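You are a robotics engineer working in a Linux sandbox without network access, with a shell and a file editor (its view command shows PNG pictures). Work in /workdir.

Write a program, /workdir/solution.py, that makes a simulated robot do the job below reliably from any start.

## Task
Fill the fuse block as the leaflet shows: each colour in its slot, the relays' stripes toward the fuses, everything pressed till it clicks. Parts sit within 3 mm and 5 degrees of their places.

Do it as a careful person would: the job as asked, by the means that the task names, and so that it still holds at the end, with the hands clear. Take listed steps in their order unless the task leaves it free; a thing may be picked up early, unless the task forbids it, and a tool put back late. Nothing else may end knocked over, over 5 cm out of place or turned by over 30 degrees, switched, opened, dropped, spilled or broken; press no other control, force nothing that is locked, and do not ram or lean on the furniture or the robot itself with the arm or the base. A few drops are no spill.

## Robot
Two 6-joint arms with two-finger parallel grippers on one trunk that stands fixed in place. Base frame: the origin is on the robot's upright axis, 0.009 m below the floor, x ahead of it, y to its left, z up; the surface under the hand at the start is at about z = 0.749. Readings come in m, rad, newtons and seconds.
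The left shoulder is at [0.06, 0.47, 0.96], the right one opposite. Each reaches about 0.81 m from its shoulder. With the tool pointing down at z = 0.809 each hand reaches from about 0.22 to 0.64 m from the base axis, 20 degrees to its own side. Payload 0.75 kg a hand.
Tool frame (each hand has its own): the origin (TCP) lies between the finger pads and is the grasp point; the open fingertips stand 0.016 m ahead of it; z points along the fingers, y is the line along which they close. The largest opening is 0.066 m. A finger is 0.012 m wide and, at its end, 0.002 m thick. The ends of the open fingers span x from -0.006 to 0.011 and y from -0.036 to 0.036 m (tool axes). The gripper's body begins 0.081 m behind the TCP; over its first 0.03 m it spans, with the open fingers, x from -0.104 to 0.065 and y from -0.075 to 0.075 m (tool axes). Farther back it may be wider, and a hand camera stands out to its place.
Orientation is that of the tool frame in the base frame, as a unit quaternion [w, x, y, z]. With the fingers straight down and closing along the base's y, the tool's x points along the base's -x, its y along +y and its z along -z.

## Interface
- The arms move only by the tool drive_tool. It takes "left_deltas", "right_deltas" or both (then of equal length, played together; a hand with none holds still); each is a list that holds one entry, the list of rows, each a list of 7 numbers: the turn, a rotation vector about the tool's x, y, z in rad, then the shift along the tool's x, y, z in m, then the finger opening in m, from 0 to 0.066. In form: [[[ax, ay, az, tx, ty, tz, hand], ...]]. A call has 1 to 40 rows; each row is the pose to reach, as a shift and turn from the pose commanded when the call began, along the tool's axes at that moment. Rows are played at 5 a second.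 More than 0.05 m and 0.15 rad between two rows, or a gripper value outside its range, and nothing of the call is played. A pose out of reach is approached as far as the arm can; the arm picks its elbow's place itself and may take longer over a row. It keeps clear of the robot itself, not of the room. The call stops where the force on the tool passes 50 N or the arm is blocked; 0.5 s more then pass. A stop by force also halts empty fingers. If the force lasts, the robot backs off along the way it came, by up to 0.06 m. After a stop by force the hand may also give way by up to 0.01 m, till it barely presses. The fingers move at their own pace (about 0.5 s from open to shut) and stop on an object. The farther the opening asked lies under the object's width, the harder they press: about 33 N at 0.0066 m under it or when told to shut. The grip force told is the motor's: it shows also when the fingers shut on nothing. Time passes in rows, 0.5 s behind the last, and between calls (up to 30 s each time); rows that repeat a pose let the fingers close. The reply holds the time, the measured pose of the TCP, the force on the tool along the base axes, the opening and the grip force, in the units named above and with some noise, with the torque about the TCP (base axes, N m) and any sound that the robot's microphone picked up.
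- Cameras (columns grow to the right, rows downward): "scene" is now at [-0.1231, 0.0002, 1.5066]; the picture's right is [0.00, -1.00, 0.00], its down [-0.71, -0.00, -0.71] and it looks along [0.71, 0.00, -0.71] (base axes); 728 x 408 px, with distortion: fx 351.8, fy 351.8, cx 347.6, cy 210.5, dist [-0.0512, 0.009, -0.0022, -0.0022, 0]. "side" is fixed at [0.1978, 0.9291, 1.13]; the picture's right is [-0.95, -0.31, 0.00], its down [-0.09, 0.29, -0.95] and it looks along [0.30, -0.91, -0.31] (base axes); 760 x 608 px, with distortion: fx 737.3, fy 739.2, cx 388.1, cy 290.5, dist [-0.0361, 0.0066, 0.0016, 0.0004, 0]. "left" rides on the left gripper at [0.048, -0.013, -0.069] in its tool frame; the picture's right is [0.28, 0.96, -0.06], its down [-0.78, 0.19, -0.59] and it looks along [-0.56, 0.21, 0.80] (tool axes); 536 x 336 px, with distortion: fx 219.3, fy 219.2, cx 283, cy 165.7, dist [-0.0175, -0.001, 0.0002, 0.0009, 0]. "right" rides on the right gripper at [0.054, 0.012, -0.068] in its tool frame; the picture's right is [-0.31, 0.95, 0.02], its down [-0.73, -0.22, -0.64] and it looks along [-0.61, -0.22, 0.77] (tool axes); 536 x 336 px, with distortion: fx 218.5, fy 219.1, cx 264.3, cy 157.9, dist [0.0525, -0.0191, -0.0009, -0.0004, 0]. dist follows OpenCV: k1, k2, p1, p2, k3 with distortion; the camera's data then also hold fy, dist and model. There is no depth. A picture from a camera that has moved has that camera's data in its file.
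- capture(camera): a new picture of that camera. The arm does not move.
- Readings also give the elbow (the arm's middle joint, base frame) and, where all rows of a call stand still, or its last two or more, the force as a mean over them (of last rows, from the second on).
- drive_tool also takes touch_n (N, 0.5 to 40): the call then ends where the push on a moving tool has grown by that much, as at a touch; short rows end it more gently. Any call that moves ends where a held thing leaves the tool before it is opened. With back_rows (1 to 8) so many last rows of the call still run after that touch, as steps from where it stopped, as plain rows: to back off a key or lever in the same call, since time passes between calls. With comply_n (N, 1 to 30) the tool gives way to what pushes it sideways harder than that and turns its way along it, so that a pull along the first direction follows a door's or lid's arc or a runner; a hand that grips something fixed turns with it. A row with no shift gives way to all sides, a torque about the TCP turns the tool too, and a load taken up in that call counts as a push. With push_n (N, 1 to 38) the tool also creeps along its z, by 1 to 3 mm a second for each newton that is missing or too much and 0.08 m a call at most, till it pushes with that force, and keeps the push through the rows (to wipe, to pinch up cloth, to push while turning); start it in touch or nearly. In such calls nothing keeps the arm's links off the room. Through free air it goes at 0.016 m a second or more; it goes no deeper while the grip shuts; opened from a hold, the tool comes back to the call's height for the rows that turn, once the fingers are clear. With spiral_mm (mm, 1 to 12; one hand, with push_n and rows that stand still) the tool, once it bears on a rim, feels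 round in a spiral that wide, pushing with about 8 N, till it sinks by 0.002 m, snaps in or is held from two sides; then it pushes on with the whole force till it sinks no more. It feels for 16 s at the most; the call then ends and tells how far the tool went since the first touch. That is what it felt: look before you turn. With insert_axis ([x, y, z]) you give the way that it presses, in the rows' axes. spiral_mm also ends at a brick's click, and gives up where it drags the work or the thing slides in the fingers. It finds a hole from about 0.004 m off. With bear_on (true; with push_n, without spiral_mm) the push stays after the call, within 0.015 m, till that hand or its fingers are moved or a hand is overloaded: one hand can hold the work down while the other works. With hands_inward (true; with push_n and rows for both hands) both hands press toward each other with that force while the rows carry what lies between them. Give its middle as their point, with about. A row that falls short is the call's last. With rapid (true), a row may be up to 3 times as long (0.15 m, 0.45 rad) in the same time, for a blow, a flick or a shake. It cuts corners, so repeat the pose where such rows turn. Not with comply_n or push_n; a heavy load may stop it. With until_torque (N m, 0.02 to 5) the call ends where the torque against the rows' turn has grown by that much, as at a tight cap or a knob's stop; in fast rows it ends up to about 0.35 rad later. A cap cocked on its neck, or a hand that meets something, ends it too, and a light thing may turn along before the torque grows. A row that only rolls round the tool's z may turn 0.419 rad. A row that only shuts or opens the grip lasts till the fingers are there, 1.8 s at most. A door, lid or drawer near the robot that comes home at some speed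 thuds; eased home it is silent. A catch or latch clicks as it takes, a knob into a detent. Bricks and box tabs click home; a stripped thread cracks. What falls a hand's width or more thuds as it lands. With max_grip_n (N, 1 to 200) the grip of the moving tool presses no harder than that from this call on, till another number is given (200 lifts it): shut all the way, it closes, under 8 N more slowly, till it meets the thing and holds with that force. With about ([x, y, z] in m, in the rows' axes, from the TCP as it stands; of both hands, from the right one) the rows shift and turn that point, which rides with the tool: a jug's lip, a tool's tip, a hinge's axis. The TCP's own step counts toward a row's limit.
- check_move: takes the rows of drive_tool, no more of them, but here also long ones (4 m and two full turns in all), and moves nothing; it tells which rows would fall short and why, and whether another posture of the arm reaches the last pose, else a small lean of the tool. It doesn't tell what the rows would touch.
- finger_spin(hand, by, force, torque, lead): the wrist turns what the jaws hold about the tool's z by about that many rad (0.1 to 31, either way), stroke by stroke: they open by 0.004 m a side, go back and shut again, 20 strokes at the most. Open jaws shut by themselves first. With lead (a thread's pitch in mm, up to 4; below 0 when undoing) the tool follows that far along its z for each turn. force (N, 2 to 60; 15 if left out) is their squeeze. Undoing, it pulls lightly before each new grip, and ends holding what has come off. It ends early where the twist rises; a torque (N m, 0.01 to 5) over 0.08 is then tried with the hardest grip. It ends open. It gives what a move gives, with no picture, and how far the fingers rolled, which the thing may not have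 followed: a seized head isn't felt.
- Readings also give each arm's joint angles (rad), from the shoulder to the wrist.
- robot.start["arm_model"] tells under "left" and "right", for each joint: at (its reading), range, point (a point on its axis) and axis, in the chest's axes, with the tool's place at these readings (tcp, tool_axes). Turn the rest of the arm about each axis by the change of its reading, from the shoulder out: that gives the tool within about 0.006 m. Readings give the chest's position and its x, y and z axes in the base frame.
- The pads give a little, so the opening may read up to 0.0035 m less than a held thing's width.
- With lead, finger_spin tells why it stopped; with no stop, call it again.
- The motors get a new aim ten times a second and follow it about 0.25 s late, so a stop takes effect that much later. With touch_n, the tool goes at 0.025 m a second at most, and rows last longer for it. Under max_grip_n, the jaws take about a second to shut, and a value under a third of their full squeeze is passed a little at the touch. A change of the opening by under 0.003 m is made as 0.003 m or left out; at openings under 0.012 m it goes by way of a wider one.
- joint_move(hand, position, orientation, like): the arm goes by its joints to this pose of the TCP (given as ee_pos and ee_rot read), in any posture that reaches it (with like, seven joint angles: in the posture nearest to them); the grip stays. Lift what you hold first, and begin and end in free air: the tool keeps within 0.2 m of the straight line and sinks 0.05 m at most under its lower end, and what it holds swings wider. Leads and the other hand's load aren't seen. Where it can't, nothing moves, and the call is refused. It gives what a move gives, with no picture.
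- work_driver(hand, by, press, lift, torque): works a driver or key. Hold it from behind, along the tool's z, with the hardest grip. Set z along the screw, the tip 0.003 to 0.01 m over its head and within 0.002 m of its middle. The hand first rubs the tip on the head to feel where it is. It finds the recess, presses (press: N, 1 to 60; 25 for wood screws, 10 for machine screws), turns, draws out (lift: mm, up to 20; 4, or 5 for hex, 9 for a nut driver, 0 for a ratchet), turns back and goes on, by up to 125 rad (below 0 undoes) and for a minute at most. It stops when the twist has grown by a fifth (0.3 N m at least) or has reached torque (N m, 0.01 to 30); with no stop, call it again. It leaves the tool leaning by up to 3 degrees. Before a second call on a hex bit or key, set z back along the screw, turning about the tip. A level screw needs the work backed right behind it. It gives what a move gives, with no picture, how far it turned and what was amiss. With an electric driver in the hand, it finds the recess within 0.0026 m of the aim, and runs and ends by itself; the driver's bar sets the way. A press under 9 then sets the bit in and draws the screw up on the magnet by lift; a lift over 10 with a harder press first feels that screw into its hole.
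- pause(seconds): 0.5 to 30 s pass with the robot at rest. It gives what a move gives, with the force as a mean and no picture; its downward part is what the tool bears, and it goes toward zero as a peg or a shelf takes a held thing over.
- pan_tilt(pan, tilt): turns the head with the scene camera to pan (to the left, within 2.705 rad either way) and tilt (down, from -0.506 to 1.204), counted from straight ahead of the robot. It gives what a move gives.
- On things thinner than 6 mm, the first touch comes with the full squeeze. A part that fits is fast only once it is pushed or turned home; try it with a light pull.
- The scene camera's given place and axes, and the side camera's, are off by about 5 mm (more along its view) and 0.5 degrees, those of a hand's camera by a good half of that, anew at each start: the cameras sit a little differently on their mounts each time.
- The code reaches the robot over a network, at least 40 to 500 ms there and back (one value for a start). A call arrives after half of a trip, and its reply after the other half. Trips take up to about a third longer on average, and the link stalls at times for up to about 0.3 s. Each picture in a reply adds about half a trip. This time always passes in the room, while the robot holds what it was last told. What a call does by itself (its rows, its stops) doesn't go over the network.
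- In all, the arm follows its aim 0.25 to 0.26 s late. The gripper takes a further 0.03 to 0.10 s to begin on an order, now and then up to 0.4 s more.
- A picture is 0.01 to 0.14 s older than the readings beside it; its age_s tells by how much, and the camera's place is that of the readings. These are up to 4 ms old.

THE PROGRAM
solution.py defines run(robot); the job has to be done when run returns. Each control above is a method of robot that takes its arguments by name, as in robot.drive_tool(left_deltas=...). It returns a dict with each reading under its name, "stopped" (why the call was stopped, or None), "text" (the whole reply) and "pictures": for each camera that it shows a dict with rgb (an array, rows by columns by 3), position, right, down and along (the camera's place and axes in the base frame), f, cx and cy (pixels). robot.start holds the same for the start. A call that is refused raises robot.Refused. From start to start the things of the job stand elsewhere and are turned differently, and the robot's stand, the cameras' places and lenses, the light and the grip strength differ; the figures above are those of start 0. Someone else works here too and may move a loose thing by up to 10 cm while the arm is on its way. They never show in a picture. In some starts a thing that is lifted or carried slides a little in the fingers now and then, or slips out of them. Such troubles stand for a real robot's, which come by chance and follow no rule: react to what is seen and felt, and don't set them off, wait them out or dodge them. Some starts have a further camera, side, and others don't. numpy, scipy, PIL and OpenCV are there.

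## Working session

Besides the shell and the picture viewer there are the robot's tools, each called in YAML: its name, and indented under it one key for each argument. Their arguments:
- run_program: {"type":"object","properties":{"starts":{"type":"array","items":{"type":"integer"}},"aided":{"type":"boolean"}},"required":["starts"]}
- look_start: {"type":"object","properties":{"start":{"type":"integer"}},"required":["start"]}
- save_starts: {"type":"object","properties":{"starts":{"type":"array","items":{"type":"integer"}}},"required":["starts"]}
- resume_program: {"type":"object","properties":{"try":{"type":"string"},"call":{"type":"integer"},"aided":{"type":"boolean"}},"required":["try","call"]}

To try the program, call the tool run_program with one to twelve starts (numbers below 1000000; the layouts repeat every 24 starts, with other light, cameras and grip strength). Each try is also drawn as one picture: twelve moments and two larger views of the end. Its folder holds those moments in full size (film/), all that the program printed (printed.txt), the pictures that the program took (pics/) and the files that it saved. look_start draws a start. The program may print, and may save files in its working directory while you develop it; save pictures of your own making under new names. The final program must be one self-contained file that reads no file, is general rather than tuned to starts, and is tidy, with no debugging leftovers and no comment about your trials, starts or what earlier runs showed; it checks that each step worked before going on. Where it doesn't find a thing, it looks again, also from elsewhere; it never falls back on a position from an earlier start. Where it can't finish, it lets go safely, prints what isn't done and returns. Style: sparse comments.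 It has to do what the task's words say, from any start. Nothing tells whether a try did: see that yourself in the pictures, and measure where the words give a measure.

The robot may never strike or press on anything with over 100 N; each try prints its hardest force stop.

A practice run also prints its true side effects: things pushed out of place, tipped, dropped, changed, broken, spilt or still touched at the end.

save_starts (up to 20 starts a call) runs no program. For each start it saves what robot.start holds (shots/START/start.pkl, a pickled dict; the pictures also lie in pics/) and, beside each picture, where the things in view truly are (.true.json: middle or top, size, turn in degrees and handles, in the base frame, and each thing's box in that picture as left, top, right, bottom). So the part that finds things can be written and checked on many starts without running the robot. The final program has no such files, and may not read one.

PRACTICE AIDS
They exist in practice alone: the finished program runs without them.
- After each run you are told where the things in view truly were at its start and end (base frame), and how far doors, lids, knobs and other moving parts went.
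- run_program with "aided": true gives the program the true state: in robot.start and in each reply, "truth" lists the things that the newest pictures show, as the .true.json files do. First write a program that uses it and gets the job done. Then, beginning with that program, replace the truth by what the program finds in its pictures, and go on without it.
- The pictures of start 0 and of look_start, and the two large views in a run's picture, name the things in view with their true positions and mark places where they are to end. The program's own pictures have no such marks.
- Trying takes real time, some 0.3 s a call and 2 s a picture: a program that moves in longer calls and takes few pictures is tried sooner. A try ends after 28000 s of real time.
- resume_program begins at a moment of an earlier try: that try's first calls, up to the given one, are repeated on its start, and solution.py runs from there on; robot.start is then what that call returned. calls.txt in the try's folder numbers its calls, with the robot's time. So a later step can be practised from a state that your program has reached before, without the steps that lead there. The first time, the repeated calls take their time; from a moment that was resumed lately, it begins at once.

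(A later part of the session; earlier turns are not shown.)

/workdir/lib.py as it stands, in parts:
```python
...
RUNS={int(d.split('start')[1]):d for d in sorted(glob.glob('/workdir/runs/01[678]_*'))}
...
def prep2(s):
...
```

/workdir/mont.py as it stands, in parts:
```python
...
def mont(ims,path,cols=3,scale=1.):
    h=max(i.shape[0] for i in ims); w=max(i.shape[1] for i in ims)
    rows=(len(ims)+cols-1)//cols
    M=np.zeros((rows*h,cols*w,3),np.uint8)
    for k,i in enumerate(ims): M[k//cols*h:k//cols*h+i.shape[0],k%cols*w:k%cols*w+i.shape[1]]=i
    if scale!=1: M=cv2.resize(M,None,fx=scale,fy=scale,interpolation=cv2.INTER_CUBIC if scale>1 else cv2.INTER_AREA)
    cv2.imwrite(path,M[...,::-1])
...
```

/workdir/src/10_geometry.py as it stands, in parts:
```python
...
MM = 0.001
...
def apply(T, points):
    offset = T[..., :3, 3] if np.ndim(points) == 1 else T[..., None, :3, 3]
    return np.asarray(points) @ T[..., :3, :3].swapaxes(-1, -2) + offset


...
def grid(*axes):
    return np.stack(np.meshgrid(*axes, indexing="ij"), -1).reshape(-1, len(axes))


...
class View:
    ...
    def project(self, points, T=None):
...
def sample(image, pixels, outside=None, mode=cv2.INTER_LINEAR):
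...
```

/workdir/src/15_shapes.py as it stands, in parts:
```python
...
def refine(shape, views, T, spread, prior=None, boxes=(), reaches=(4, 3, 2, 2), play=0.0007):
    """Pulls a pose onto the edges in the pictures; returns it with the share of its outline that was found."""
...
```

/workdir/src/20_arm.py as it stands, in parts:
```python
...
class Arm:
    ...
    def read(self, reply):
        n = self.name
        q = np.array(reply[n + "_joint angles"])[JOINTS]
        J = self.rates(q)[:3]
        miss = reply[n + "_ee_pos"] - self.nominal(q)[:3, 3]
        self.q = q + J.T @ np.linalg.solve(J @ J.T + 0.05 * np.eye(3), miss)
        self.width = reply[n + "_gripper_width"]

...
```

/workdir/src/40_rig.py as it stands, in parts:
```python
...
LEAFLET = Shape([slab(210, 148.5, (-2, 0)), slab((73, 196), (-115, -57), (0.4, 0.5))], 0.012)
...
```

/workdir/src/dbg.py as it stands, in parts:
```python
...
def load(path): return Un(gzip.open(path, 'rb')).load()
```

```bash
cd /workdir && cat src/40_rig.py
```

```text
# ---------------------------------------------------------------- the robot in its room

LEAFLET = Shape([slab(210, 148.5, (-2, 0)), slab((73, 196), (-115, -57), (0.4, 0.5))], 0.012)
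LEAFLET_PANEL = LEAFLET.solids[1].mean(0)
LEAFLET_SLOPE = 60 * DEG
PANELS = {(-135, 36): 1, (0, 36): 0.5, (135, 36): 0.5, (-135, -92): 0.5, (0, -84): 1, (135, -86): 1}
TOOL_TURNS = np.concatenate([tool_turn(*(grid(np.arange(0, 360, 15), np.arange(0, 81, 10)) * DEG).T, on_top)
                             for on_top in (True, False)])


class Rig:
    """The arms, the cameras and what stands around them, with one filter over all their errors."""

    def __init__(self, robot):
        self.robot = robot
        self.arms = [Arm(robot, "left"), Arm(robot, "right")]
        n = len(ARM_SPREAD)
        # The block's place and turn, then the errors of the scene camera and of each arm.
        self.state = np.r_[0, 0, 0.74 + BLOCK_HEIGHT, np.zeros(7 + 2 * n)]
        self.doubt = np.diag(np.r_[0, 0, 0.015, 0, [0.005, 0.005, 0.01] + [0.01] * 3, ARM_SPREAD, ARM_SPREAD] ** 2)
        self.share = {arm: slice(10 + i * n, 10 + (i + 1) * n) for i, arm in enumerate(self.arms)}
        for arm in self.arms:
            arm.error = self.state[self.share[arm]]
        self.leaflet, self.trays, self.parts, self.seated = None, [], [], {}

    @property
    def table(self):
        return self.state[2] - BLOCK_HEIGHT

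    def block(self, state=None):
        state = self.state if state is None else state
        return pose(rot_z(state[3]), state[:3])

    def camera(self, view, state=None):
        state = self.state if state is None else state
        if view.arm is None:
            return view.given @ nudge(state[4:10])
        error = state[self.share[view.arm]]
        return view.arm.tool(view.q, error) @ view.arm.eye(error)

    def snap(self, arm=None):
        name = arm.name if arm else "scene"
        view = View(self.robot.capture(camera=name)["pictures"][name])
        view.arm, view.q = arm, arm and arm.q
        view.T = self.camera(view)
        if arm:
            for side, i in itertools.product((1, -1), range(len(FINGER) - 1)):
                view.cover(view.hidden, (finger_points(FINGER[i:i + 2, 0]) + [0, arm.width / 2, 0]) * [1, side, 1], arm.eye())
            view.hidden = cv2.dilate(view.hidden, np.ones((5, 5), np.uint8))
        return view

    def learn(self, misses, noise, gate=np.inf):
        """A Kalman step on misses(state), which should be zero; False if they are too unlikely."""
        state = self.state.copy()
        for _ in range(2):
            r, H = jacobian(lambda x: misses(state + x), len(state))
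            r = r + H @ (self.state - state)
            spread = H @ self.doubt @ H.T + noise
            gain = np.linalg.solve(spread, H @ self.doubt).T
            state = self.state - gain @ r
        self.surprise = r @ np.linalg.solve(spread, r)
        if self.surprise > gate:
            return False
        self.state[:] = state
        self.doubt -= gain @ H @ self.doubt
        self.doubt = (self.doubt + self.doubt.T) / 2
        return True

    def unsettle_block(self, by):
        self.doubt[[0, 1, 3], [0, 1, 3]] += np.array([by, by, 6 * by]) ** 2

    def see_block(self, view, held=(), guesses=None):
        """Measures the block's print in a view; returns the number of patches found."""
        bodies = [apply(T, kind.shape.solids[0]) for kind, T in self.seated.values()]
        tracks = [(track_block(view, inv(block) @ view.T, bodies + [apply(inv(block), body) for body in held]), block)
                  for block in ([self.block()] if guesses is None else guesses)]
        (T, noise, count), block = max(tracks, key=lambda track: track[0][2])
        if not count:
            return 0
        noise = noise + np.diag([0.0003] * 3 + [0.0015] * 3) ** 2

        def misses(state):
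            return gap(self.block(state) @ T, self.camera(view, state))

        self.unsettle_block(0.0002)
        if guesses is not None or not self.learn(misses, noise, 30):
            if count < 6:
                return 0
            self.state[[0, 1, 3]] = *block[:2, 3], heading(block[:3, 0])
            self.unsettle_block(0.03)
            self.learn(misses, noise)
        view.T = self.camera(view)
        return count

    def search_block(self, view):
        """Finds the block anywhere in a view."""
        step = 0.002
        plan, seen = ground_plan(view, view.lab[..., 0].copy(), self.state[2], step / 2)
        pattern = cv2.resize(PRINT, None, None, PRINT_STEP / step, PRINT_STEP / step, cv2.INTER_AREA)
        plan, pattern = (cv2.GaussianBlur(a, (0, 0), 1) - cv2.GaussianBlur(a, (0, 0), 5) for a in (cv2.pyrDown(plan), pattern))
        for seat in self.seated:
            x, y, a, b = PATCHES[2 * seat] if seat < len(LABELS) else np.zeros(4)
            (u0, v0), (u1, v1) = ((np.array([[x - a, y - b], [x + a, y + b]]) - PRINT_CORNER) / step).astype(int)
            pattern[v0:v1, u0:u1] = 0
        plan *= seen[::2, ::2] / np.sqrt(cv2.GaussianBlur(plan ** 2, (0, 0), 5) + 4)
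        _, pixel, turn = find_pattern(plan, pattern, np.arange(0, 360, 2.5) * DEG)
        block = pose(rot_z(turn), [*(AREA[0] + np.array(pixel) * step), self.state[2]])
        return self.see_block(view, guesses=block @ pose(p=SEATS[:3] - SEATS[1]))

    def search_leaflet(self, view):
        """Finds the leaflet by its six panels, then by its outline."""
        points = grid(np.arange(-204, 205, 12), np.arange(-140, 141, 14), [0]) * MM
        pattern = -sum(shade * (abs(points[:, :2] / MM - centre) < [57, 29]).all(1) for centre, shade in PANELS.items())
        pattern = unit(pattern - pattern.mean())
        light = cv2.GaussianBlur(view.lab[..., 0], (0, 0), 2)
        tries = grid(np.arange(0.55, 0.95, 0.025), np.arange(-0.45, 0.46, 0.025), np.arange(-140, -39, 10) * DEG)
        for size in (1, 0.4, 0):
            poses = pose(rot_z(tries[:, 2]) @ rot_x(LEAFLET_SLOPE), np.insert(tries[:, :2], 2, self.table + 0.14, 1))
            seen = sample(light, view.project(apply(poses, points)))
            score = unit(seen - seen.mean(1, keepdims=True)) @ pattern
            tries = tries[score.argmax()] + grid(*[range(-3, 4)] * 3) * [0.008, 0.008, 0.05] * size
        note("leaflet", score.max())
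        if score.max() > 0.55:
            self.leaflet = refine(LEAFLET, [view], poses[score.argmax()], [0.02, 0.02, 0.004, 0.01, 0.02, 0.1])[0]
        return self.leaflet is not None

    def fixtures(self):
        """Boxes round everything but the loose parts."""
        boxes = [(pose(p=[0, 0, 0.78]), np.array([0.2, 0.62, 0.06])), (pose(p=[1.04, 0, 0.9]), np.array([0.2, 1, 0.15]))]
        boxes += BLOCK.boxes(self.block())
        for shape, T in self.trays:
            boxes += shape.boxes(T)
        for kind, T in self.seated.values():
            boxes += kind.shape.boxes(self.block() @ T)[:1]
        boxes.append((self.block() @ pose(p=SEATS[-1]), np.array([0.003, 0.003, 0.017])))
        if self.leaflet is not None:
            boxes.append((self.leaflet @ pose(p=[0, 0, -0.06]), np.array([0.213, 0.153, 0.064])))
        return boxes

    def obstacles(self, but=None):
        return self.fixtures() + [b for part in self.parts if part is not but for b in part.kind.shape.boxes(part.T)]

    def clearance(self, balls, boxes, floor=None, enough=0.03):
        """The least distance of each set of balls from the boxes and the table."""
        centres, radii = balls
        shape = centres.shape[:-2]
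        centres = centres.reshape((-1,) + centres.shape[-2:]).astype(np.float32)
        room = np.minimum((centres[..., 2] - radii).min(-1) - (self.table if floor is None else floor), enough)
        low, high = ([centres[..., i] + side * np.float32(radii + enough) for i in range(3)] for side in (-1, 1))
        for T, half in boxes:
            span = abs(T[:3, :3]) @ half
            near = np.ones(centres.shape[:2], bool)
            for i in range(3):
                near &= (low[i] < float(T[i, 3] + span[i])) & (high[i] > float(T[i, 3] - span[i]))
            row, ball = np.nonzero(near)
            out = abs((centres[row, ball] - T[:3, 3]) @ T[:3, :3]) - half
            np.minimum.at(room, row, norm(np.maximum(out, 0)) + np.minimum(out.max(-1), 0) - radii[ball])
        return room.reshape(shape)

    def go(self, arm, q, held=(), pace=1.0):
        """Swings an arm to a posture, as high over things as it takes."""
        boxes, ways = self.obstacles(), []
        lifts = np.array([(0, 0, 0), (0, -0.12, 0.03), (0, -0.25, 0.1), (0, -0.45, 0.22), (0, -0.75, 0.45), (0, -1.1, 0.7)])
        for a, b in sorted(itertools.product(np.pad(lifts, ((0, 0), (0, 3))), repeat=2), key=lambda ab: -ab[0][1] - ab[1][1]):
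            knots = np.array([arm.q, arm.q + a, q + b, q])
            path = np.concatenate([np.linspace(u, v, n) for u, v, n in zip(knots, knots[1:], (6, 40, 6))])
            balls = arm.body(path, max(arm.width, arm.grip), held)
            room = self.clearance(balls, boxes)
            start, end = (room[i] + 0.15 * norm(balls[0] - balls[0][i]).max(-1) - 0.004 for i in (0, -1))
            ways.append(((room - np.minimum(0.025, np.minimum(start, end))).min(), knots))
            if ways[-1][0] >= 0:
                break
        arm.swing(max(ways, key=lambda way: way[0])[1][1:], pace)

    def use(self, arm):
        """Parks every arm but this one."""
        for other in self.arms:
            if other is not arm and not other.parked:
                self.go(other, np.array([-0.35, -0.35, 1.85, 0, 1.3, other.q[5]]))
            other.parked = other is not arm

    def viewpoints(self, arm, target, distance, raised=0.15):
        """Postures whose camera sees a point, a little above the picture's middle, and the directions it is seen from."""
        eye = arm.eye()
        T = pose(TOOL_TURNS, target - TOOL_TURNS @ apply(eye, unit(np.array([0, -raised, 1])) * distance))
        q, places = arm.solve(T), apply(T, eye[:3, 3])
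        good = (arm.slack(q) > 0.06) & in_sight(target + UP * 0.004, places, self.fixtures())
        good[good] = self.clearance(arm.body(q[good], OPEN), self.obstacles()) > 0.02
        return q[good], unit(places[good] - target)

    def look(self, arm, q):
        self.use(arm)
        arm.grip = OPEN
        self.go(arm, q)
        return self.snap(arm)

    def overview(self, pan=0.0):
        self.use(None)
        self.robot.pan_tilt(pan=pan, tilt=0.9)
        self.robot.pause(seconds=0.5)
        return self.snap()

    def locate_block(self):
        for pan in (0, 0.3, -0.3):
            view = self.overview(pan)
            if self.search_block(view) and self.search_leaflet(view):
                return view
        raise Trouble("the block or the leaflet was not found")

    def calibrate(self, arm):
        """Learns an arm's errors from the block's print, seen in postures that differ widely."""
        done, views = [], []
        for distance in (0.2, 0.17, 0.15, 0.17, 0.14, 0.19):
            target = self.state[:3] - [0, 0.04 * arm.side, 0]
            q, sight = self.viewpoints(arm, target, distance, 0.3)
            variety = norm((q[:, None] - done)[..., 3:] * [1, 1.5, 0.35]).min(1) if done else sight[:, 2]
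            done.append(q[np.argmax(variety - 0.15 * abs(q - arm.q).max(1) - 10 * np.maximum(0, 0.75 - sight[:, 2]))])
            views.append(self.look(arm, done[-1]))
            count = self.see_block(views[-1]) or self.search_block(views[-1])
            note("calibrate", arm.name, count, round(self.surprise, 1))
        return views
```

```bash
cd /workdir && cat src/50_trays.py src/55_parts.py
```

```text
# ---------------------------------------------------------------- the trays

PLATE = slab(85, 90, (0, 4))
TRAYS = [Shape([PLATE] + [slab(77, (y - 9.5, y + 9.5), (4, 22)) for y in (-66, -22, 22, 66)], 0.01),
         Shape([PLATE, slab(77, (41, 79), (4, 22)), slab(77, 19, (4, 22)), slab(3, (-63, -57), (4, 16))], 0.01)]
POCKETS = grid((-55, 0, 55), (0, 60), [35]) * MM


def find_trays(rig, overview, views=()):
    """The two blue trays: found by colour in an overview, then fitted to the edges in all views."""
    step = 0.002
    hue, saturation, _ = cv2.split(overview.hsv)
    plan, seen = ground_plan(overview, np.uint8((abs(hue - 218) < 25) & (saturation > 0.13)), rig.table + 0.004, step)
    blue = cv2.morphologyEx(plan * seen, cv2.MORPH_OPEN, np.ones((3, 3)))
    blue = cv2.morphologyEx(blue, cv2.MORPH_CLOSE, cv2.getStructuringElement(cv2.MORPH_ELLIPSE, (35, 35))).astype(np.float32)
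    trays = []
    for _ in TRAYS:
        score, pixel, turn = find_pattern(blue, np.ones((84, 84), np.float32), np.arange(0, 90, 5) * DEG)
        if score < 1500:
            break
        cv2.circle(blue, pixel, 75, 0, -1)
        centre = np.r_[AREA[0] + np.array(pixel) * step, rig.table]
        shown = sorted(views, key=lambda view: -view.shows(view.project(centre + TRAYS[0].points)).mean())[:3] + [overview]
        poses = pose(rot_z(np.arange(0, 360, 2) * DEG), centre)
        shifts = grid(np.arange(-30, 31, 3), np.arange(-30, 31, 3), [0]) * MM
        fits = []
        for shape in TRAYS:
            i, j = divmod(rate(shape, shown, poses, shifts).argmax(), len(shifts))
            fits.append((shape, *refine(shape, shown, shifted(poses[i], shifts[j]), [0.01, 0.01, 0.001, 1e-4, 1e-4, 0.1],
                                        boxes=BLOCK.boxes(rig.block()))))
        note("tray", score, np.round([f[2] for f in fits], 2), mm(max(fits, key=lambda fit: fit[2])[1][:3, 3] - centre))
        trays.append(max(fits, key=lambda fit: fit[2])[:2])
    return trays


# ---------------------------------------------------------------- the loose parts

COLOURS = "red", "orange", "yellow", "green", "blue", "black", "white"
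RED, ORANGE, YELLOW, GREEN, BLUE, BLACK, WHITE = range(7)
HUES = np.array([(-2, 17), (27, 11), (54, 15), (132, 32), (218, 24)])


def tints(hue):
    """How well hues match each of the bright colours."""
    return ramp(HUES[:, 1] - abs((hue[..., None] - HUES[:, 0] + 180) % 360 - 180), -3, 3).astype(np.float32)


def find_paints(rig, view):
    """Maps of where each colour shows that the table, the trays and the block don't account for."""
    table, plate, rail, plain, gaudy = range(5)
    labels = np.zeros(view.size, np.uint8)
    bodies = [(apply(T, solid), rail if i else plate) for shape, T in rig.trays for i, solid in enumerate(shape.solids)]
    bodies += [(apply(rig.block(), BLOCK.solids[1]), rail), (apply(rig.block(), BLOCK.solids[0]), plain)]
    sheet = apply(rig.leaflet, LEAFLET.points)
    bodies += [(apply(rig.block(), SEATS[-1] + drum(12, (0, 3))), gaudy), (np.r_[sheet, np.minimum(sheet, [9, 9, rig.table])], gaudy),
               (grid((0.1, 0.19), np.linspace(-0.62, 0.62, 30), (rig.table, rig.table + 0.06)), gaudy)]
    bodies += [(apply(rig.block() @ T, kind.shape.solids[0]), gaudy) for kind, T in rig.seated.values()]
    for points, label in bodies:
        view.cover(labels, points, value=label)
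    may_be = [cv2.dilate(np.uint8(labels == label), np.ones((5, 5))) for label in range(5)]

    hue, saturation, value = cv2.split(view.hsv)
    small, bare = view.hsv[2::4, 2::4], ((labels == table) & (view.hidden == 0) & (abs(hue - 45) < 35) & (value > 0.5))[2::4, 2::4]
    weight = bare + np.float32(1e-4)
    for _ in range(3):
        wood = cv2.GaussianBlur(small * weight[..., None], (0, 0), 10) / cv2.GaussianBlur(weight, (0, 0), 10)[..., None]
        weight = (bare / (1 + norm((small - wood) / [10, 0.08, 0.4]) ** 4) + 1e-4).astype(np.float32)
    wood_hue, wood_saturation, wood_value = cv2.split(cv2.resize(wood, view.size[::-1]))
    shade = 0.3 * np.clip(1 - value / wood_value, 0, 0.5)
    richer = ramp(saturation - wood_saturation - shade + 0.02 * np.clip(abs(hue - wood_hue) - 8, 0, 40), 0.07, 0.2)
    paler = ramp(saturation / (wood_saturation + 0.01), 0.7, 0.45)

    paints = np.zeros(view.size + (7,), np.float32)
    paints[..., :5] = tints(hue) * (ramp(saturation * np.minimum(1, 2.5 * value), 0.15, 0.35) * np.where(may_be[table], richer, 1))[..., None]
    paints[..., BLUE] *= np.where(may_be[plate], ramp(saturation, 0.5, 0.62), 1)
    neutral = ramp(saturation, 0.27, 0.17) * np.where(may_be[table], paler, 1) * (1 - may_be[rail])
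    neutral *= 1 - may_be[plate] * tints(hue)[..., BLUE] * ramp(saturation, 0.08, 0.16)
    paints[..., BLACK] = np.maximum(ramp(value, 0.42, 0.28) * ramp(saturation * value, 0.2, 0.12), neutral * ramp(value, 1.1, 0.8))
    paints[..., WHITE] = neutral * ramp(value, 0.6, 0.9)
    paints[..., BLACK:] *= 1 - may_be[plain][..., None]
    paints[..., :BLACK] *= 1 - (may_be[plain] * ramp(saturation * value, 0.4, 0.25))[..., None]
    view.paints = paints * (1 - (may_be[gaudy] | view.hidden))[..., None]


def spot_paints(rig, views):
    """Places where the views agree on a part-sized patch of one colour: strength, colour, point."""
    step, heights = 0.004, rig.table + np.array([5, 14, 24, 34, 58]) * MM
    votes = []
    for z in heights:
        total, weights = 0, 5
        points = ground_points(z, step)
        for view in views:
            pixels = view.project(points)
            weight = view.shows(pixels) * (view.depth(points) > 0.02) / np.clip(norm(points - view.T[:3, 3]), 0.15, 0.35) ** 2
            weight *= in_sight(points, view.T[:3, 3], BLOCK.boxes(rig.block())[:1] + LEAFLET.boxes(rig.leaflet)[:1])
            total, weights = total + sample(view.paints, pixels) * weight[..., None], weights + weight[..., None]
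        share = (total / weights).astype(np.float32)
        votes.append(cv2.GaussianBlur(share, (0, 0), 0.006 / step) - cv2.GaussianBlur(share, (0, 0), 0.03 / step))
    votes = np.array(votes)
    peaks = np.argwhere((votes == ndimage.maximum_filter(votes, (7, 9, 9, 1))) & (votes > 0.12))
    return sorted(((votes[k, v, u, c], c, np.r_[AREA[0] + step * np.array([u, v]), heights[k]]) for k, v, u, c in peaks),
                  key=lambda spot: -spot[0])


class Kind:
    """A sort of part. Its frame lies in the middle of its body, z away from the blades."""

    def __init__(self, name, body, blades, alike, same, colours, round_=False):
        self.name, self.colours, self.round = name, colours, round_
        self.body, self.shape = Shape([body], 0.006 - 0.002 * round_), Shape([body] + blades, 0.0022)
        self.half = body.max(0)
        self.alike, self.same = pose(alike), pose(same)
        self.core = grid(*[(-0.62, 0, 0.62) if round_ else (-0.8, -0.3, 0.3, 0.8)] * 3) * self.half

    def turns(self):
        """All the ways that the body can lie, coarsely; the square ones come first."""
        angles = grid(np.arange(0, 91, 15), np.arange(0, 180, 180 if self.round else 15), np.arange(0, 360, 10))
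        tilt, roll, yaw = angles[np.argsort((angles[:, :2] % 90 > 0).sum(1), kind="stable")].T * DEG
        turns = rot_z(yaw) @ rot_x(tilt) @ rot_z(roll)
        keys = (turns * [0, 0, 1] if self.round else turns).reshape(-1, 9)
        new, kept = np.ones(len(turns), bool), []
        while new.any():
            kept.append(turns[new.argmax()])
            new &= (keys @ (kept[-1] @ self.alike[:, :3, :3]).reshape(-1, 9).T).max(1) < (0.99 if self.round else 2.975)
        return np.array(kept)


def blade(x, y, along_x, width, z):
    a, b = (width / 2, 0.4) if along_x else (0.4, width / 2)
    return slab((x - a, x + a), (y - b, y + b), z)


HALF_TURNS = rot_z(np.array([0, np.pi]))
ROLLS = np.concatenate([rot_x(flip) @ rot_z(np.arange(0, 180, 15) * DEG) for flip in (0, np.pi)])
FUSE = Kind("fuse", slab(14.6, 4.45, 10.8), [blade(x, 0, True, 8, (-23.5, -10.8)) for x in (-8, 8)],
            np.array([np.eye(3), rot_x(np.pi)]), HALF_TURNS, (RED, ORANGE, YELLOW, GREEN, BLUE))
RELAY = Kind("relay", slab(14, 14, 12.5),
             [blade(x, y, y > 5, 6.3, (-24.5, -12.5)) for x, y in ((0, 8.7), (-8.3, 1), (8.3, 1), (0, -7.9))],
             Rotation.create_group("O").as_matrix(), np.eye(3)[None], (BLACK, WHITE))
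CAN = Kind("can", drum(15, (-15.5, 15.5)), [blade(x, 0, False, 6.3, (-27.5, -15.5)) for x in (-5.9, 5.9)],
           ROLLS, HALF_TURNS, (WHITE,), True)
CAP = Kind("cap", drum(11, (-11, 11)), [], np.eye(3)[None], rot_z(np.arange(0, 360, 15) * DEG), (RED,), True)
KINDS = FUSE, RELAY, CAN, CAP
STRIPE = grid(np.linspace(-9, 9, 7), [-10.5], [12.5]) * MM


class Part:
    """A loose part as fitted to some views: its pose, its colour and how well they bear it out."""

    def __init__(self, kind, T, share, views, boxes):
        self.kind, self.T, self.share = kind, T, share
        points = apply(T, kind.core)
        seen = [(view, view.project(points[in_sight(points, view.T[:3, 3], boxes)])) for view in views]
        hsv = np.concatenate([sample(view.hsv, pixels, None, cv2.INTER_NEAREST)[view.shows(pixels)]
                              for view, pixels in seen if len(pixels)] + [np.zeros((1, 3))])
        hue, saturation, value = hsv.T
        if kind in (FUSE, CAP):
            votes = ramp(saturation, 0.4, 0.7) * ramp(value, 0.2, 1) @ tints(hue) / len(hsv)
            self.colour = max(kind.colours, key=votes.item)
            self.fill = np.mean(np.maximum(tints(hue)[:, self.colour] * ramp(saturation, 0.3, 0.65), 0.5 * ramp(saturation, 0.6, 0.7)))
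        else:
            self.colour = BLACK if kind is RELAY and np.percentile(value, 25) < 0.5 else WHITE
            self.fill = np.mean(ramp(saturation * np.minimum(value, 1), 0.3, 0.15))
        self.stats = np.percentile(value, (10, 25, 50))
        self.stripe = self.stripe_evidence(views, boxes) if kind is RELAY else 0
        self.score = share + 0.15 * self.stripe
        self.worth = self.score - 0.5 * ramp(self.fill, *((0.3, 0.05) if kind in (FUSE, CAP) else (0.7, 0.3)))

    def overlaps(self, other):
        points = apply(inv(self.T) @ other.T, other.kind.core)
        low, high = self.kind.shape.corners.min(0), self.kind.half
        return ((points > low) & (points < high)).all(1).mean() > 0.15

    def stripe_evidence(self, views, boxes):
        """From -1, where the views show no stripe at its place, to 1, where they do."""
        total, weights = 0, 0.5
        for view in views:
            points = apply(self.T, np.r_[STRIPE, STRIPE * [1, -1, 1]])
            pixels = view.project(points)
            weight = ramp(unit(view.T[:3, 3] - points[3]) @ self.T[:3, 2], 0.15, 0.5)
            weight *= np.mean(view.shows(pixels) & in_sight(points, view.T[:3, 3], boxes)) ** 3
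            hue, saturation, value = sample(view.hsv, pixels, None, cv2.INTER_NEAREST).T
            on, off = (saturation * np.minimum(1, 2.5 * value) * (abs(hue - 25) < 17)).reshape(2, -1)
            total += weight * (2 * ramp(np.percentile(on, 25) - np.percentile(off, 75), 0.02, 0.2) - 1)
            weights += weight
        return total / weights


def fit_part(rig, kind, views, point, colour=None, reach=0.012):
    """The likeliest part of a kind near a point, or None."""
    boxes = rig.fixtures()
    shifts = grid(*[np.arange(-reach, reach + MM, 0.002)] * 3)
    ball = (point + shifts)[:, None], np.array([kind.half.min()])
    room = rig.clearance(ball, boxes)
    shifts = shifts[(room > -0.003) & (room < 0.014)]
    if not len(shifts):
        return None
    appeal = -norm(shifts) * 5
    for view in views * (colour is not None):
        paint = cv2.GaussianBlur(view.paints[..., colour], (0, 0), 0.006 * view.f[0] / max(view.depth(point), 0.05))
        appeal += sample(paint, view.project(point + shifts)) / len(views)
    shifts = shifts[np.argsort(-appeal)[:160000 // len(kind.turns)]]
    poses = pose(kind.turns, point)
    scores = np.concatenate([rate(kind.body, views, chunk, shifts) for chunk in np.array_split(poses, 16)])
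    poses, scores = shifted(poses, shifts[scores.argmax(1)]), scores.max(1) + 0.03 * (abs(kind.turns[:, 2]).max(1) > 0.999)

    spread = [0.004] * 3 + [0.2] * 3
    bodies = [refine(kind.body, views, T, spread, boxes=boxes) for T in poses[np.argsort(-scores)[:6]]]
    T, share = max(bodies, key=lambda fit: fit[1])
    if share < 0.35:
        return None
    parts = [Part(kind, *refine(kind.shape, views, T @ A, spread, boxes=boxes, reaches=(3, 2, 2)), views, boxes) for A in kind.alike]
    best = max(parts, key=lambda part: part.score)
    rivals = [part.score for part in parts if min(norm(gap(part.T @ S, best.T)[3:]) for S in kind.same) > 0.3]
    best.margin = best.score - max(rivals, default=0)
    return best


def views_of(rig, views, point, count):
    """A few of the views that show a point well, from sides that differ, cut down to its surroundings."""
    ring = point + grid((-0.016, 0, 0.016), (-0.016, 0, 0.016), [0.004])
    boxes = rig.fixtures()
    places = np.array([view.T[:3, 3] for view in views])
    worth = np.array([np.mean(view.shows(view.project(ring)) & (view.depth(ring) > 0.03)) for view in views]) ** 3
    worth *= in_sight(ring, places[:, None], boxes).mean(1) * [view.f[0] for view in views] / norm(places - point)
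    chosen = []
    while len(chosen) < count and worth.max() > 100:
        i = worth.argmax()
        chosen.append(views[i].around(point))
        worth *= ramp(norm(unit(places - point) - unit(places[i] - point)), 0, 0.4) ** 0.5
    return chosen


def find_parts(rig, views, spots):
    """The parts that the views bear out at these spots, none overlapping a better one."""
    parts = []
    for strength, colour, point in spots:
        if any(part.worth > 0.6 and norm(apply(part.T, part.kind.shape.points) - point).min() < 0.011 for part in parts):
            continue
        shown = views_of(rig, views, point, 4)
        for kind in KINDS * (len(shown) > 1):
            part = fit_part(rig, kind, shown, point, colour if strength else None) if colour in kind.colours else None
            if part:
                part.spot, part.n = (strength, colour), len(shown)
                parts.append(part)
    kept = []
    for part in sorted(parts, key=lambda part: -part.worth):
        if not any(part.overlaps(other) or other.overlaps(part) for other in kept):
            kept.append(part)
    return kept
```

```bash
cd /workdir && cat src/dbg.py x2.py lib.py t2.py t3.py
```

```text
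import pickle, time, traceback
np.set_printoptions(precision=4, suppress=True, linewidth=170)
LOG = []
class Spy:
    def __init__(s, robot):
        s.r = robot; s.start = robot.start; s.Refused = robot.Refused; s.truth = robot.start.get('truth'); s.n = 0; s.last=dict(robot.start); SPY[0] = s
    def __getattr__(s, name):
        def f(**kw):
            r = getattr(s.r, name)(**kw); s.n += 1
            s.truth = r.get('truth', s.truth); s.last.update(r)
            odd = [l for l in r['text'].split('\n') if not l.startswith(('time_s', 'left_', 'right_', 'chest', 'head', 'taken')) and 'joints allow' not in l]
            if odd: note('   #', name, odd)
            LOG.append((name, kw, r))
            return r
        return f
def near(robot, p):
    t = min(robot.truth, key=lambda t: norm(np.array(t['centre']) - p) + (t['name']=='fuse block'))
    return t
def mm(v): return (np.asarray(v) * 1e3).round(1)
NOTES = []
SPY = [None]
def note(*a):
    s = SPY[0]
    line = (f"{s.n} {s.last['time_s']} " if s else '') + ' '.join(str(x) for x in a)
    if s: open('notes.txt', 'a').write(line + '\n')
    else: print(line)
import io
class Pk(pickle.Pickler):
    def persistent_id(s, o):
        if isinstance(o, type) and globals().get(o.__name__) is o and o.__module__ == Pk.__module__: return 'g:' + o.__name__
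        if type(o).__name__ in ('Spy', 'Fake'): return 'robot'
        if type(o).__name__ == 'Kind': return 'k:' + o.name
    def reducer_override(s, o):
        if isinstance(o, View): return object.__new__, (View,), {k: v for k, v in o.__dict__.items() if k not in ('lab', 'edges', 'tints', 'hsv')}
        return NotImplemented
class Un(pickle.Unpickler):
    def persistent_load(s, p): return SPY[0] if p == 'robot' else globals()[p[2:]] if p[0] == 'g' else globals()[p[2:].upper()]
import gzip
def save(o, path):
    with gzip.open(path, 'wb', 1) as f: Pk(f).dump(o)
def load(path): return Un(gzip.open(path, 'rb')).load()
def run(robot):
    robot=Spy(robot); D={}
    try:
        rig=D['rig']=Rig(robot); D['scene']=rig.locate_block(); T={}
        def tr():
            for t in robot.truth: T[tuple(t['centre'])]=t
        tr(); D['truth']=T; D['cal']=[];D['survey']=[];D['close']=[];D['leaf']=[]
        for arm in rig.arms:
            D['cal']+=rig.calibrate(arm)
            q,s=rig.viewpoints(arm,apply(rig.leaflet,LEAFLET_PANEL+[0,0,.01]),.16,.4)
            if len(q): D['leaf'].append(rig.look(arm,q[np.argmax(s@rig.leaflet[:3,2]-.02*abs(q-arm.q).max(1))]))
            for x,y in [(.58,.17),(.44,.17),(.32,.08),(.3,.28),(.32,.46),(.45,.33),(.48,.47),(.57,.33),(.66,.46),(.69,.3)]:
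                q,s=rig.viewpoints(arm,np.array([x,-arm.side*y,rig.table+.055]),.2,.4)
                if len(q): D['survey'].append(rig.look(arm,q[np.argmin(norm(s-UP)+.15*abs(q-arm.q).max(1))])); tr(); note('survey',x,y,rig.see_block(D['survey'][-1]),round(rig.surprise,1),mm(arm.q-arm.aim))
                else: note('none',x,y)
            for t in sorted(T.values(),key=lambda t:t['centre'][1]):
                p=np.array(t['centre'])
                if t['name']=='fuse block' or p[1]*arm.side>0: continue
                q,s=rig.viewpoints(arm,p+UP*.004,.15); vs=[]; used=[]
                if not len(q): note('none',p); continue
                for k in range(3):
                    cost=norm(s-UP) if not used else -np.minimum(norm(s[:,None]-used).min(1),.65)+3*np.maximum(0,.7-s[:,2])
                    i=np.argmin(cost+.15*abs(q-arm.q).max(1)); used.append(s[i]); vs.append(rig.look(arm,q[i]))
                D['close'].append((near(robot,p),vs))
        D['scene2']=rig.overview()
    except Exception: print(traceback.format_exc())
    save(D,'data.pkl')
import os; os.environ["OPENBLAS_NUM_THREADS"]="1"
import glob,json,sys
for f in sorted(glob.glob('/workdir/src/[1-9]*.py'))+['/workdir/src/dbg.py']: exec(compile(open(f).read(),f,'exec'))
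from mont import mont
S=[0,24,1,25,2,3,4,5,6,7,8,9,34,11,12,13,14,15,16,17,18,19,20,21,22,23]
def truth(s):
    T={}
    for f in glob.glob(f'/workdir/shots/{s}/pics/*.true.json'):
        for t in json.load(open(f))['things']: T[tuple(t['centre'])]=t
    return list(T.values())
def start(s): return pickle.load(open(f'/workdir/shots/{s}/start.pkl','rb'))
class Fake:
    def __init__(s,n): s.start=start(n) if isinstance(n,int) else n

import os
if os.path.exists('/workdir/v/a.png'): os.remove('/workdir/v/a.png')
RUNS={int(d.split('start')[1]):d for d in sorted(glob.glob('/workdir/runs/01[678]_*'))}
def data(s): return load(RUNS[s]+'/data.pkl')
def prep(s):
    D=data(s); rig=D['rig']
    for v in D['cal']+D['leaf']+D['survey']+[v for t,vs in D['close'] for v in vs]+[D['scene'],D['scene2']]: v.T=rig.camera(v)
    return D,rig
def draw(a,shape,v,T,f=lambda u:u,col=(255,0,255)):
    u,n,w=outline(shape,v,T)
    for p in f(u[w>.1]): cv2.circle(a,tuple(np.round(p*8).astype(int).tolist()),6,col,-1,cv2.LINE_AA,3)
def crop(v,p,fits=(),size=160,half=.032,text=''):
    u=v.project(p); k=size/2/(v.f[0]*half/max(.02,v.depth(p)))
    a=cv2.warpAffine(v.rgb,np.c_[np.eye(2)*k,size/2-u*k],(size,size),flags=cv2.INTER_CUBIC)
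    for sh,T in fits: draw(a,sh,v,T,lambda x:(x-u)*k+size/2)
    cv2.putText(a,text,(2,12),0,.42,(0,0,0),3);cv2.putText(a,text,(2,12),0,.42,(255,255,255),1); return a
def pmap(f,xs):
    import multiprocessing as mp
    with mp.get_context('fork').Pool(2) as p: return p.map(f,xs,1)
cv2.setNumThreads(0)
def prep2(s):
    D,rig=prep(s); grey={}
    D['all']=D['cal']+D['leaf']+D['survey']+[v for t,vs in D['close'] for v in vs]+[D['scene'],D['scene2']]
    P=apply(rig.block(),grid((-90,-45,0,45,90),(-60,-50,-40,-25,-5,10,40,60),[0])*MM)
    for arm in rig.arms+[None]:
        grey[arm]=np.median([np.median(sample(v.rgb,v.project(P))[v.shows(v.project(P))],0) for v in D['cal']+[D['scene']] if v.arm is arm],0)
    for v in D['all']: v.grey=grey[v.arm]
    f=f'/workdir/cache/trays{s}.pkl'
    if not os.path.exists(f): pickle.dump([(TRAYS.index(sh),T) for sh,T in find_trays(rig,D['scene'],D['survey'])],open(f,'wb'))
    rig.trays=[(TRAYS[i],T) for i,T in pickle.load(open(f,'rb'))]
    return D,rig
PAL=np.array([(255,0,0),(255,128,0),(255,255,0),(0,255,0),(0,80,255),(200,0,255),(255,255,255)])
def pv(v): return np.clip(v.paints@PAL,0,255).astype(np.uint8)
exec(open('lib.py').read())
KN={'blade fuse':FUSE,'cube relay':RELAY,'flasher can':CAN}
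def one(s):
    D,rig=prep2(s); t0=time.time(); vs=D['survey']+[D['scene']]
    for v in vs: find_paints(rig,v)
    sp=[x for x in spot_paints(rig,vs) if x[0]>.18]+[(0,WHITE,p) for sh,T in rig.trays if sh is TRAYS[1] for p in apply(T,POCKETS)]
    parts=find_parts(rig,vs,sp)
    for P in parts:
        P.ims=[crop(v,P.T[:3,3],[(P.kind.shape,P.T)],128,text=f'{s} {P.kind.name} {COLOURS[P.colour]}' if not i else f'{P.worth:.2f} {P.fill:.2f} {P.margin:.2f}') for i,v in enumerate(views_of(rig,vs,P.T[:3,3],2))]
    save(parts,f'cache/parts{s}.pkl'); print(s,len(sp),len(parts),round(time.time()-t0),end='; ',flush=True)
pmap(one,eval(sys.argv[1]) if sys.argv[1:] else sorted(RUNS))
exec(open('lib.py').read())
KN={'blade fuse':FUSE,'cube relay':RELAY,'flasher can':CAN}
ims=[];G=[]
for s in sorted(RUNS):
    parts=load(f'cache/parts{s}.pkl'); tr=[t for t in truth(s) if t['name'] in KN]
    C=np.array([apply(P.T,[0,0,-.006]) for P in parts]); off=np.median([C[norm(C-t['centre']).argmin()]-t['centre'] for t in tr],0); bad=[]
    for t in tr:
        i=norm(C-off-t['centre']).argmin(); P=parts[i]; e=norm(C[i]-off-t['centre']); dt=abs(np.arccos(P.T[2,2])/DEG-t['tilt'])
        if e>.005 or dt>12 or P.kind is not KN[t['name']] or i>17: bad.append(f"[{t['name'][-5:]} {t['centre'][:2]} t{t['tilt']}: #{i} {P.kind.name} e{e*1e3:.0f} dt{dt:.0f}]")
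        else: G.append(P)
    top=parts[:18]
    print(s,''.join(sorted('ROYGBKW'[P.colour] if P.kind in(FUSE,RELAY) else 'c' if P.kind is CAN else 'p' for P in top)),np.round([P.worth for P in parts[15:21]],2),*bad)
    for P in parts[16:20]: ims+=(P.ims*2)[:2]
for k in KINDS[:3]: print(k.name,np.percentile([P.share for P in G if P.kind is k],(0,5,50)),np.percentile([P.fill for P in G if P.kind is k],(0,5,50)))
print(np.sort([P.stats for P in G if P.kind is RELAY],0).T[:,50:85].round(2))
mont(ims,'v/a.png',16)
```

View /workdir/start0/pics/000_scene.png

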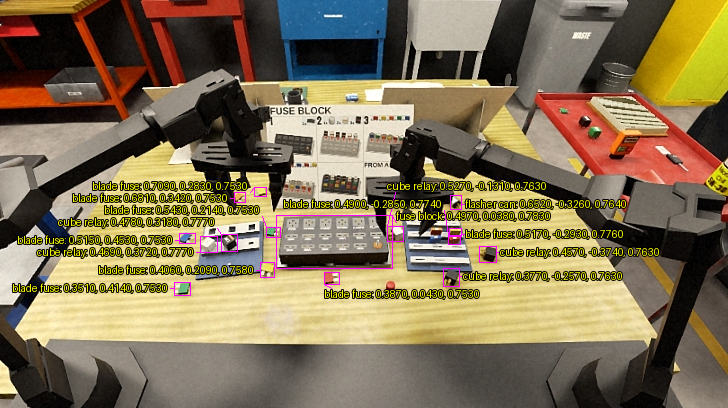

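```bash
cd /workdir && cat xh.py x1.py; cat mont.py; ls runs | tail -60; cat runs/016_start0/notes.txt | head -50; python3 -c "
import json;print(json.dumps(json.load(open('shots/0/pics/000_scene.true.json')))[:2500])"
```

```text
def run(robot):
    robot=Spy(robot); robot.start=pickle.load(open('/workdir/shots/0/start.pkl','rb'))
    try: main(robot)
    except Exception: print(traceback.format_exc())
    finally: pickle.dump(LOG,open('log.pkl','wb'))
def main(robot):
    rig=Rig(robot); L,R=rig.arms; rig.state[:]=STATE; a=R; a.read(robot.last); f=open('o.txt','w')
    T=pose(tool_turn(0,35*DEG),[.49,0,.84]); q=a.solve(T); a.swing([q]); c=a.command(q,np.zeros(6))
    def sh(t): print(t,robot.last['time_s'],mm(np.array(robot.last['right_joint angles'])[JOINTS]-q).round().astype(int),mm(a.tool()[:3,3]-T[:3,3]),file=f,flush=True)
    def jm(q):
        T = a.nominal(q)
        x, y, z, w = Rotation.from_matrix(T[:3, :3]).as_quat().tolist()
        a.read(robot.joint_move(hand=a.name, position=T[:3, 3].tolist(), orientation=[w, x, y, z], like=np.insert(q, 2, 0).tolist()))
    for d in (-20,0,2,4,6,8,10,12,14,16,18,20,10,5,3,1,-1,-3,-5,-7): jm(c+d/1e3); sh(d)
    jm(c+[0,-.05,0,0,0,0]); sh('a'); jm(c); sh('b'); jm(c+[-.8,-.5,.5,1,0,0]); sh('c'); jm(c); sh('d'); jm(c+[0,-.3,0,0,0,3]); sh('e')
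import sys,pickle,cv2,numpy as np
def mont(ims,path,cols=3,scale=1.):
    h=max(i.shape[0] for i in ims); w=max(i.shape[1] for i in ims)
    rows=(len(ims)+cols-1)//cols
    M=np.zeros((rows*h,cols*w,3),np.uint8)
    for k,i in enumerate(ims): M[k//cols*h:k//cols*h+i.shape[0],k%cols*w:k%cols*w+i.shape[1]]=i
    if scale!=1: M=cv2.resize(M,None,fx=scale,fy=scale,interpolation=cv2.INTER_CUBIC if scale>1 else cv2.INTER_AREA)
    cv2.imwrite(path,M[...,::-1])
if __name__=='__main__':
    L=pickle.load(open(sys.argv[1]+'/log.pkl','rb'))
    idx=eval(sys.argv[2]); ims=[]
    for i in idx:
        if 0<i<=len(L):
            for c,p in L[i-1][2]['pictures'].items():
                a=p['rgb'].copy(); cv2.putText(a,f'{i} {c}',(5,15),0,.5,(255,0,255),1); ims.append(a)
    mont(ims,'v/a.png',int(sys.argv[3]),float(sys.argv[4]))
003_start0
004_start0
005_start1
005_start14
005_start19
005_start34
006_start0
007_start0
008_start0
009_start0
010_start0
011_start0
012_start0
013_start0
014_start0
015_start0
016_start11
016_start5
017_start0
017_start1
017_start12
017_start13
017_start2
017_start3
017_start34
017_start4
017_start6
017_start7
017_start8
017_start9
018_start14
018_start15
018_start16
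018_start17
018_start18
018_start19
018_start20
018_start21
018_start22
018_start23
{"time_s": 0.0, "things": [{"name": "fuse block", "centre": [0.497, 0.038, 0.783], "size": [0.3, 0.15, 0.068], "yaw": -88.0, "tilt": 0, "foot_top_z": [0.749, 0.817], "box": [276, 215, 392, 268]}, {"name": "cube relay", "centre": [0.457, -0.374, 0.763], "size": [0.028, 0.028, 0.037], "yaw": 73.0, "tilt": 90, "foot_top_z": [0.749, 0.777], "box": [479, 246, 496, 262]}, {"name": "cube relay", "centre": [0.469, 0.372, 0.777], "size": [0.028, 0.028, 0.037], "yaw": 151.0, "tilt": 0, "foot_top_z": [0.759, 0.796], "box": [200, 236, 217, 252]}, {"name": "cube relay", "centre": [0.478, 0.318, 0.777], "size": [0.028, 0.028, 0.037], "yaw": 45.0, "tilt": 0, "foot_top_z": [0.759, 0.796], "box": [221, 234, 237, 251]}, {"name": "cube relay", "centre": [0.377, -0.257, 0.763], "size": [0.028, 0.028, 0.037], "yaw": 149.0, "tilt": 90, "foot_top_z": [0.749, 0.777], "box": [443, 268, 459, 286]}, {"name": "cube relay", "centre": [0.527, -0.131, 0.763], "size": [0.028, 0.028, 0.037], "yaw": -63.0, "tilt": 90, "foot_top_z": [0.749, 0.777], "box": [387, 226, 403, 241]}, {"name": "flasher can", "centre": [0.652, -0.326, 0.764], "size": [0.03, 0.03, 0.043], "yaw": 25.0, "tilt": 90, "foot_top_z": [0.749, 0.779], "box": [450, 195, 461, 209]}, {"name": "blade fuse", "centre": [0.515, 0.453, 0.753], "size": [0.029, 0.009, 0.034], "yaw": 159.0, "tilt": 90, "foot_top_z": [0.749, 0.758], "box": [179, 233, 195, 243]}, {"name": "blade fuse", "centre": [0.351, 0.414, 0.753], "size": [0.029, 0.009, 0.034], "yaw": 6.0, "tilt": 90, "foot_top_z": [0.749, 0.758], "box": [174, 282, 190, 295]}, {"name": "blade fuse", "centre": [0.681, 0.342, 0.753], "size": [0.029, 0.009, 0.034], "yaw": 148.0, "tilt": 90, "foot_top_z": [0.749, 0.758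], "box": [234, 192, 245, 202]}, {"name": "blade fuse", "centre": [0.406, 0.209, 0.758], "size": [0.029, 0.009, 0.034], "yaw": 85.0, "tilt": 90, "foot_top_z": [0.749, 0.767], "box": [260, 262, 274, 277]}, {"name": "blade fuse", "centre": [0.387, 0.043, 0.753], "size": [0.029, 0.009, 0.034], "yaw": -170.0, "tilt": 90, "foot_top_z": [0.749, 0.758], "box": [324, 272, 339, 284]}, {"name": "blade fuse", "centre": [0.543, 0.214, 0.753], "size": [0.029, 0.009, 0.034], "yaw": 173.0, "tilt": 90, "foot_top_z": [0.749, 0.758], "box": [266, 227, 280, 237]}, {"name": "blade fuse", "centre": [0.517, -0.293, 0.776], "size": [0.029, 0.009, 0.034], "yaw": -92.0, "tilt": 0, "foot_top_z": [0.759, 0.793], "box": [449, 228, 461, 236]}, {"name": "blade fuse", "centre": [0.49, -0.285, 0.774], "sicat: runs/016_start0/notes.txt: No such file or directory
```

```bash
cd /workdir && cat > t9.py <<'EOF'
exec(open('lib.py').read())
ims=[]
for s in sorted(RUNS):
    D,rig=prep2(s)
    for v in D['leaf'][-1:]:
        T,share=refine(LEAFLET,[v],rig.leaflet,[.01]*3+[.03]*3,reaches=(12,6,3,2))
        P=grid([0.5],np.arange(-50,-122,-.33),np.arange(65,205,.33))[:,::-1]*MM
        a=sample(v.rgb,v.project(apply(T,P)).reshape(-1,len(np.arange(65,205,.33)),2),mode=cv2.INTER_CUBIC).copy()
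        cv2.putText(a,f'{s} {share:.2f} {len(D["leaf"])}',(2,12),0,.5,(255,0,255),1); ims.append(a)
mont(ims,'v/a.png',4)
EOF
python3 t9.py
```

```text
(no output)
```

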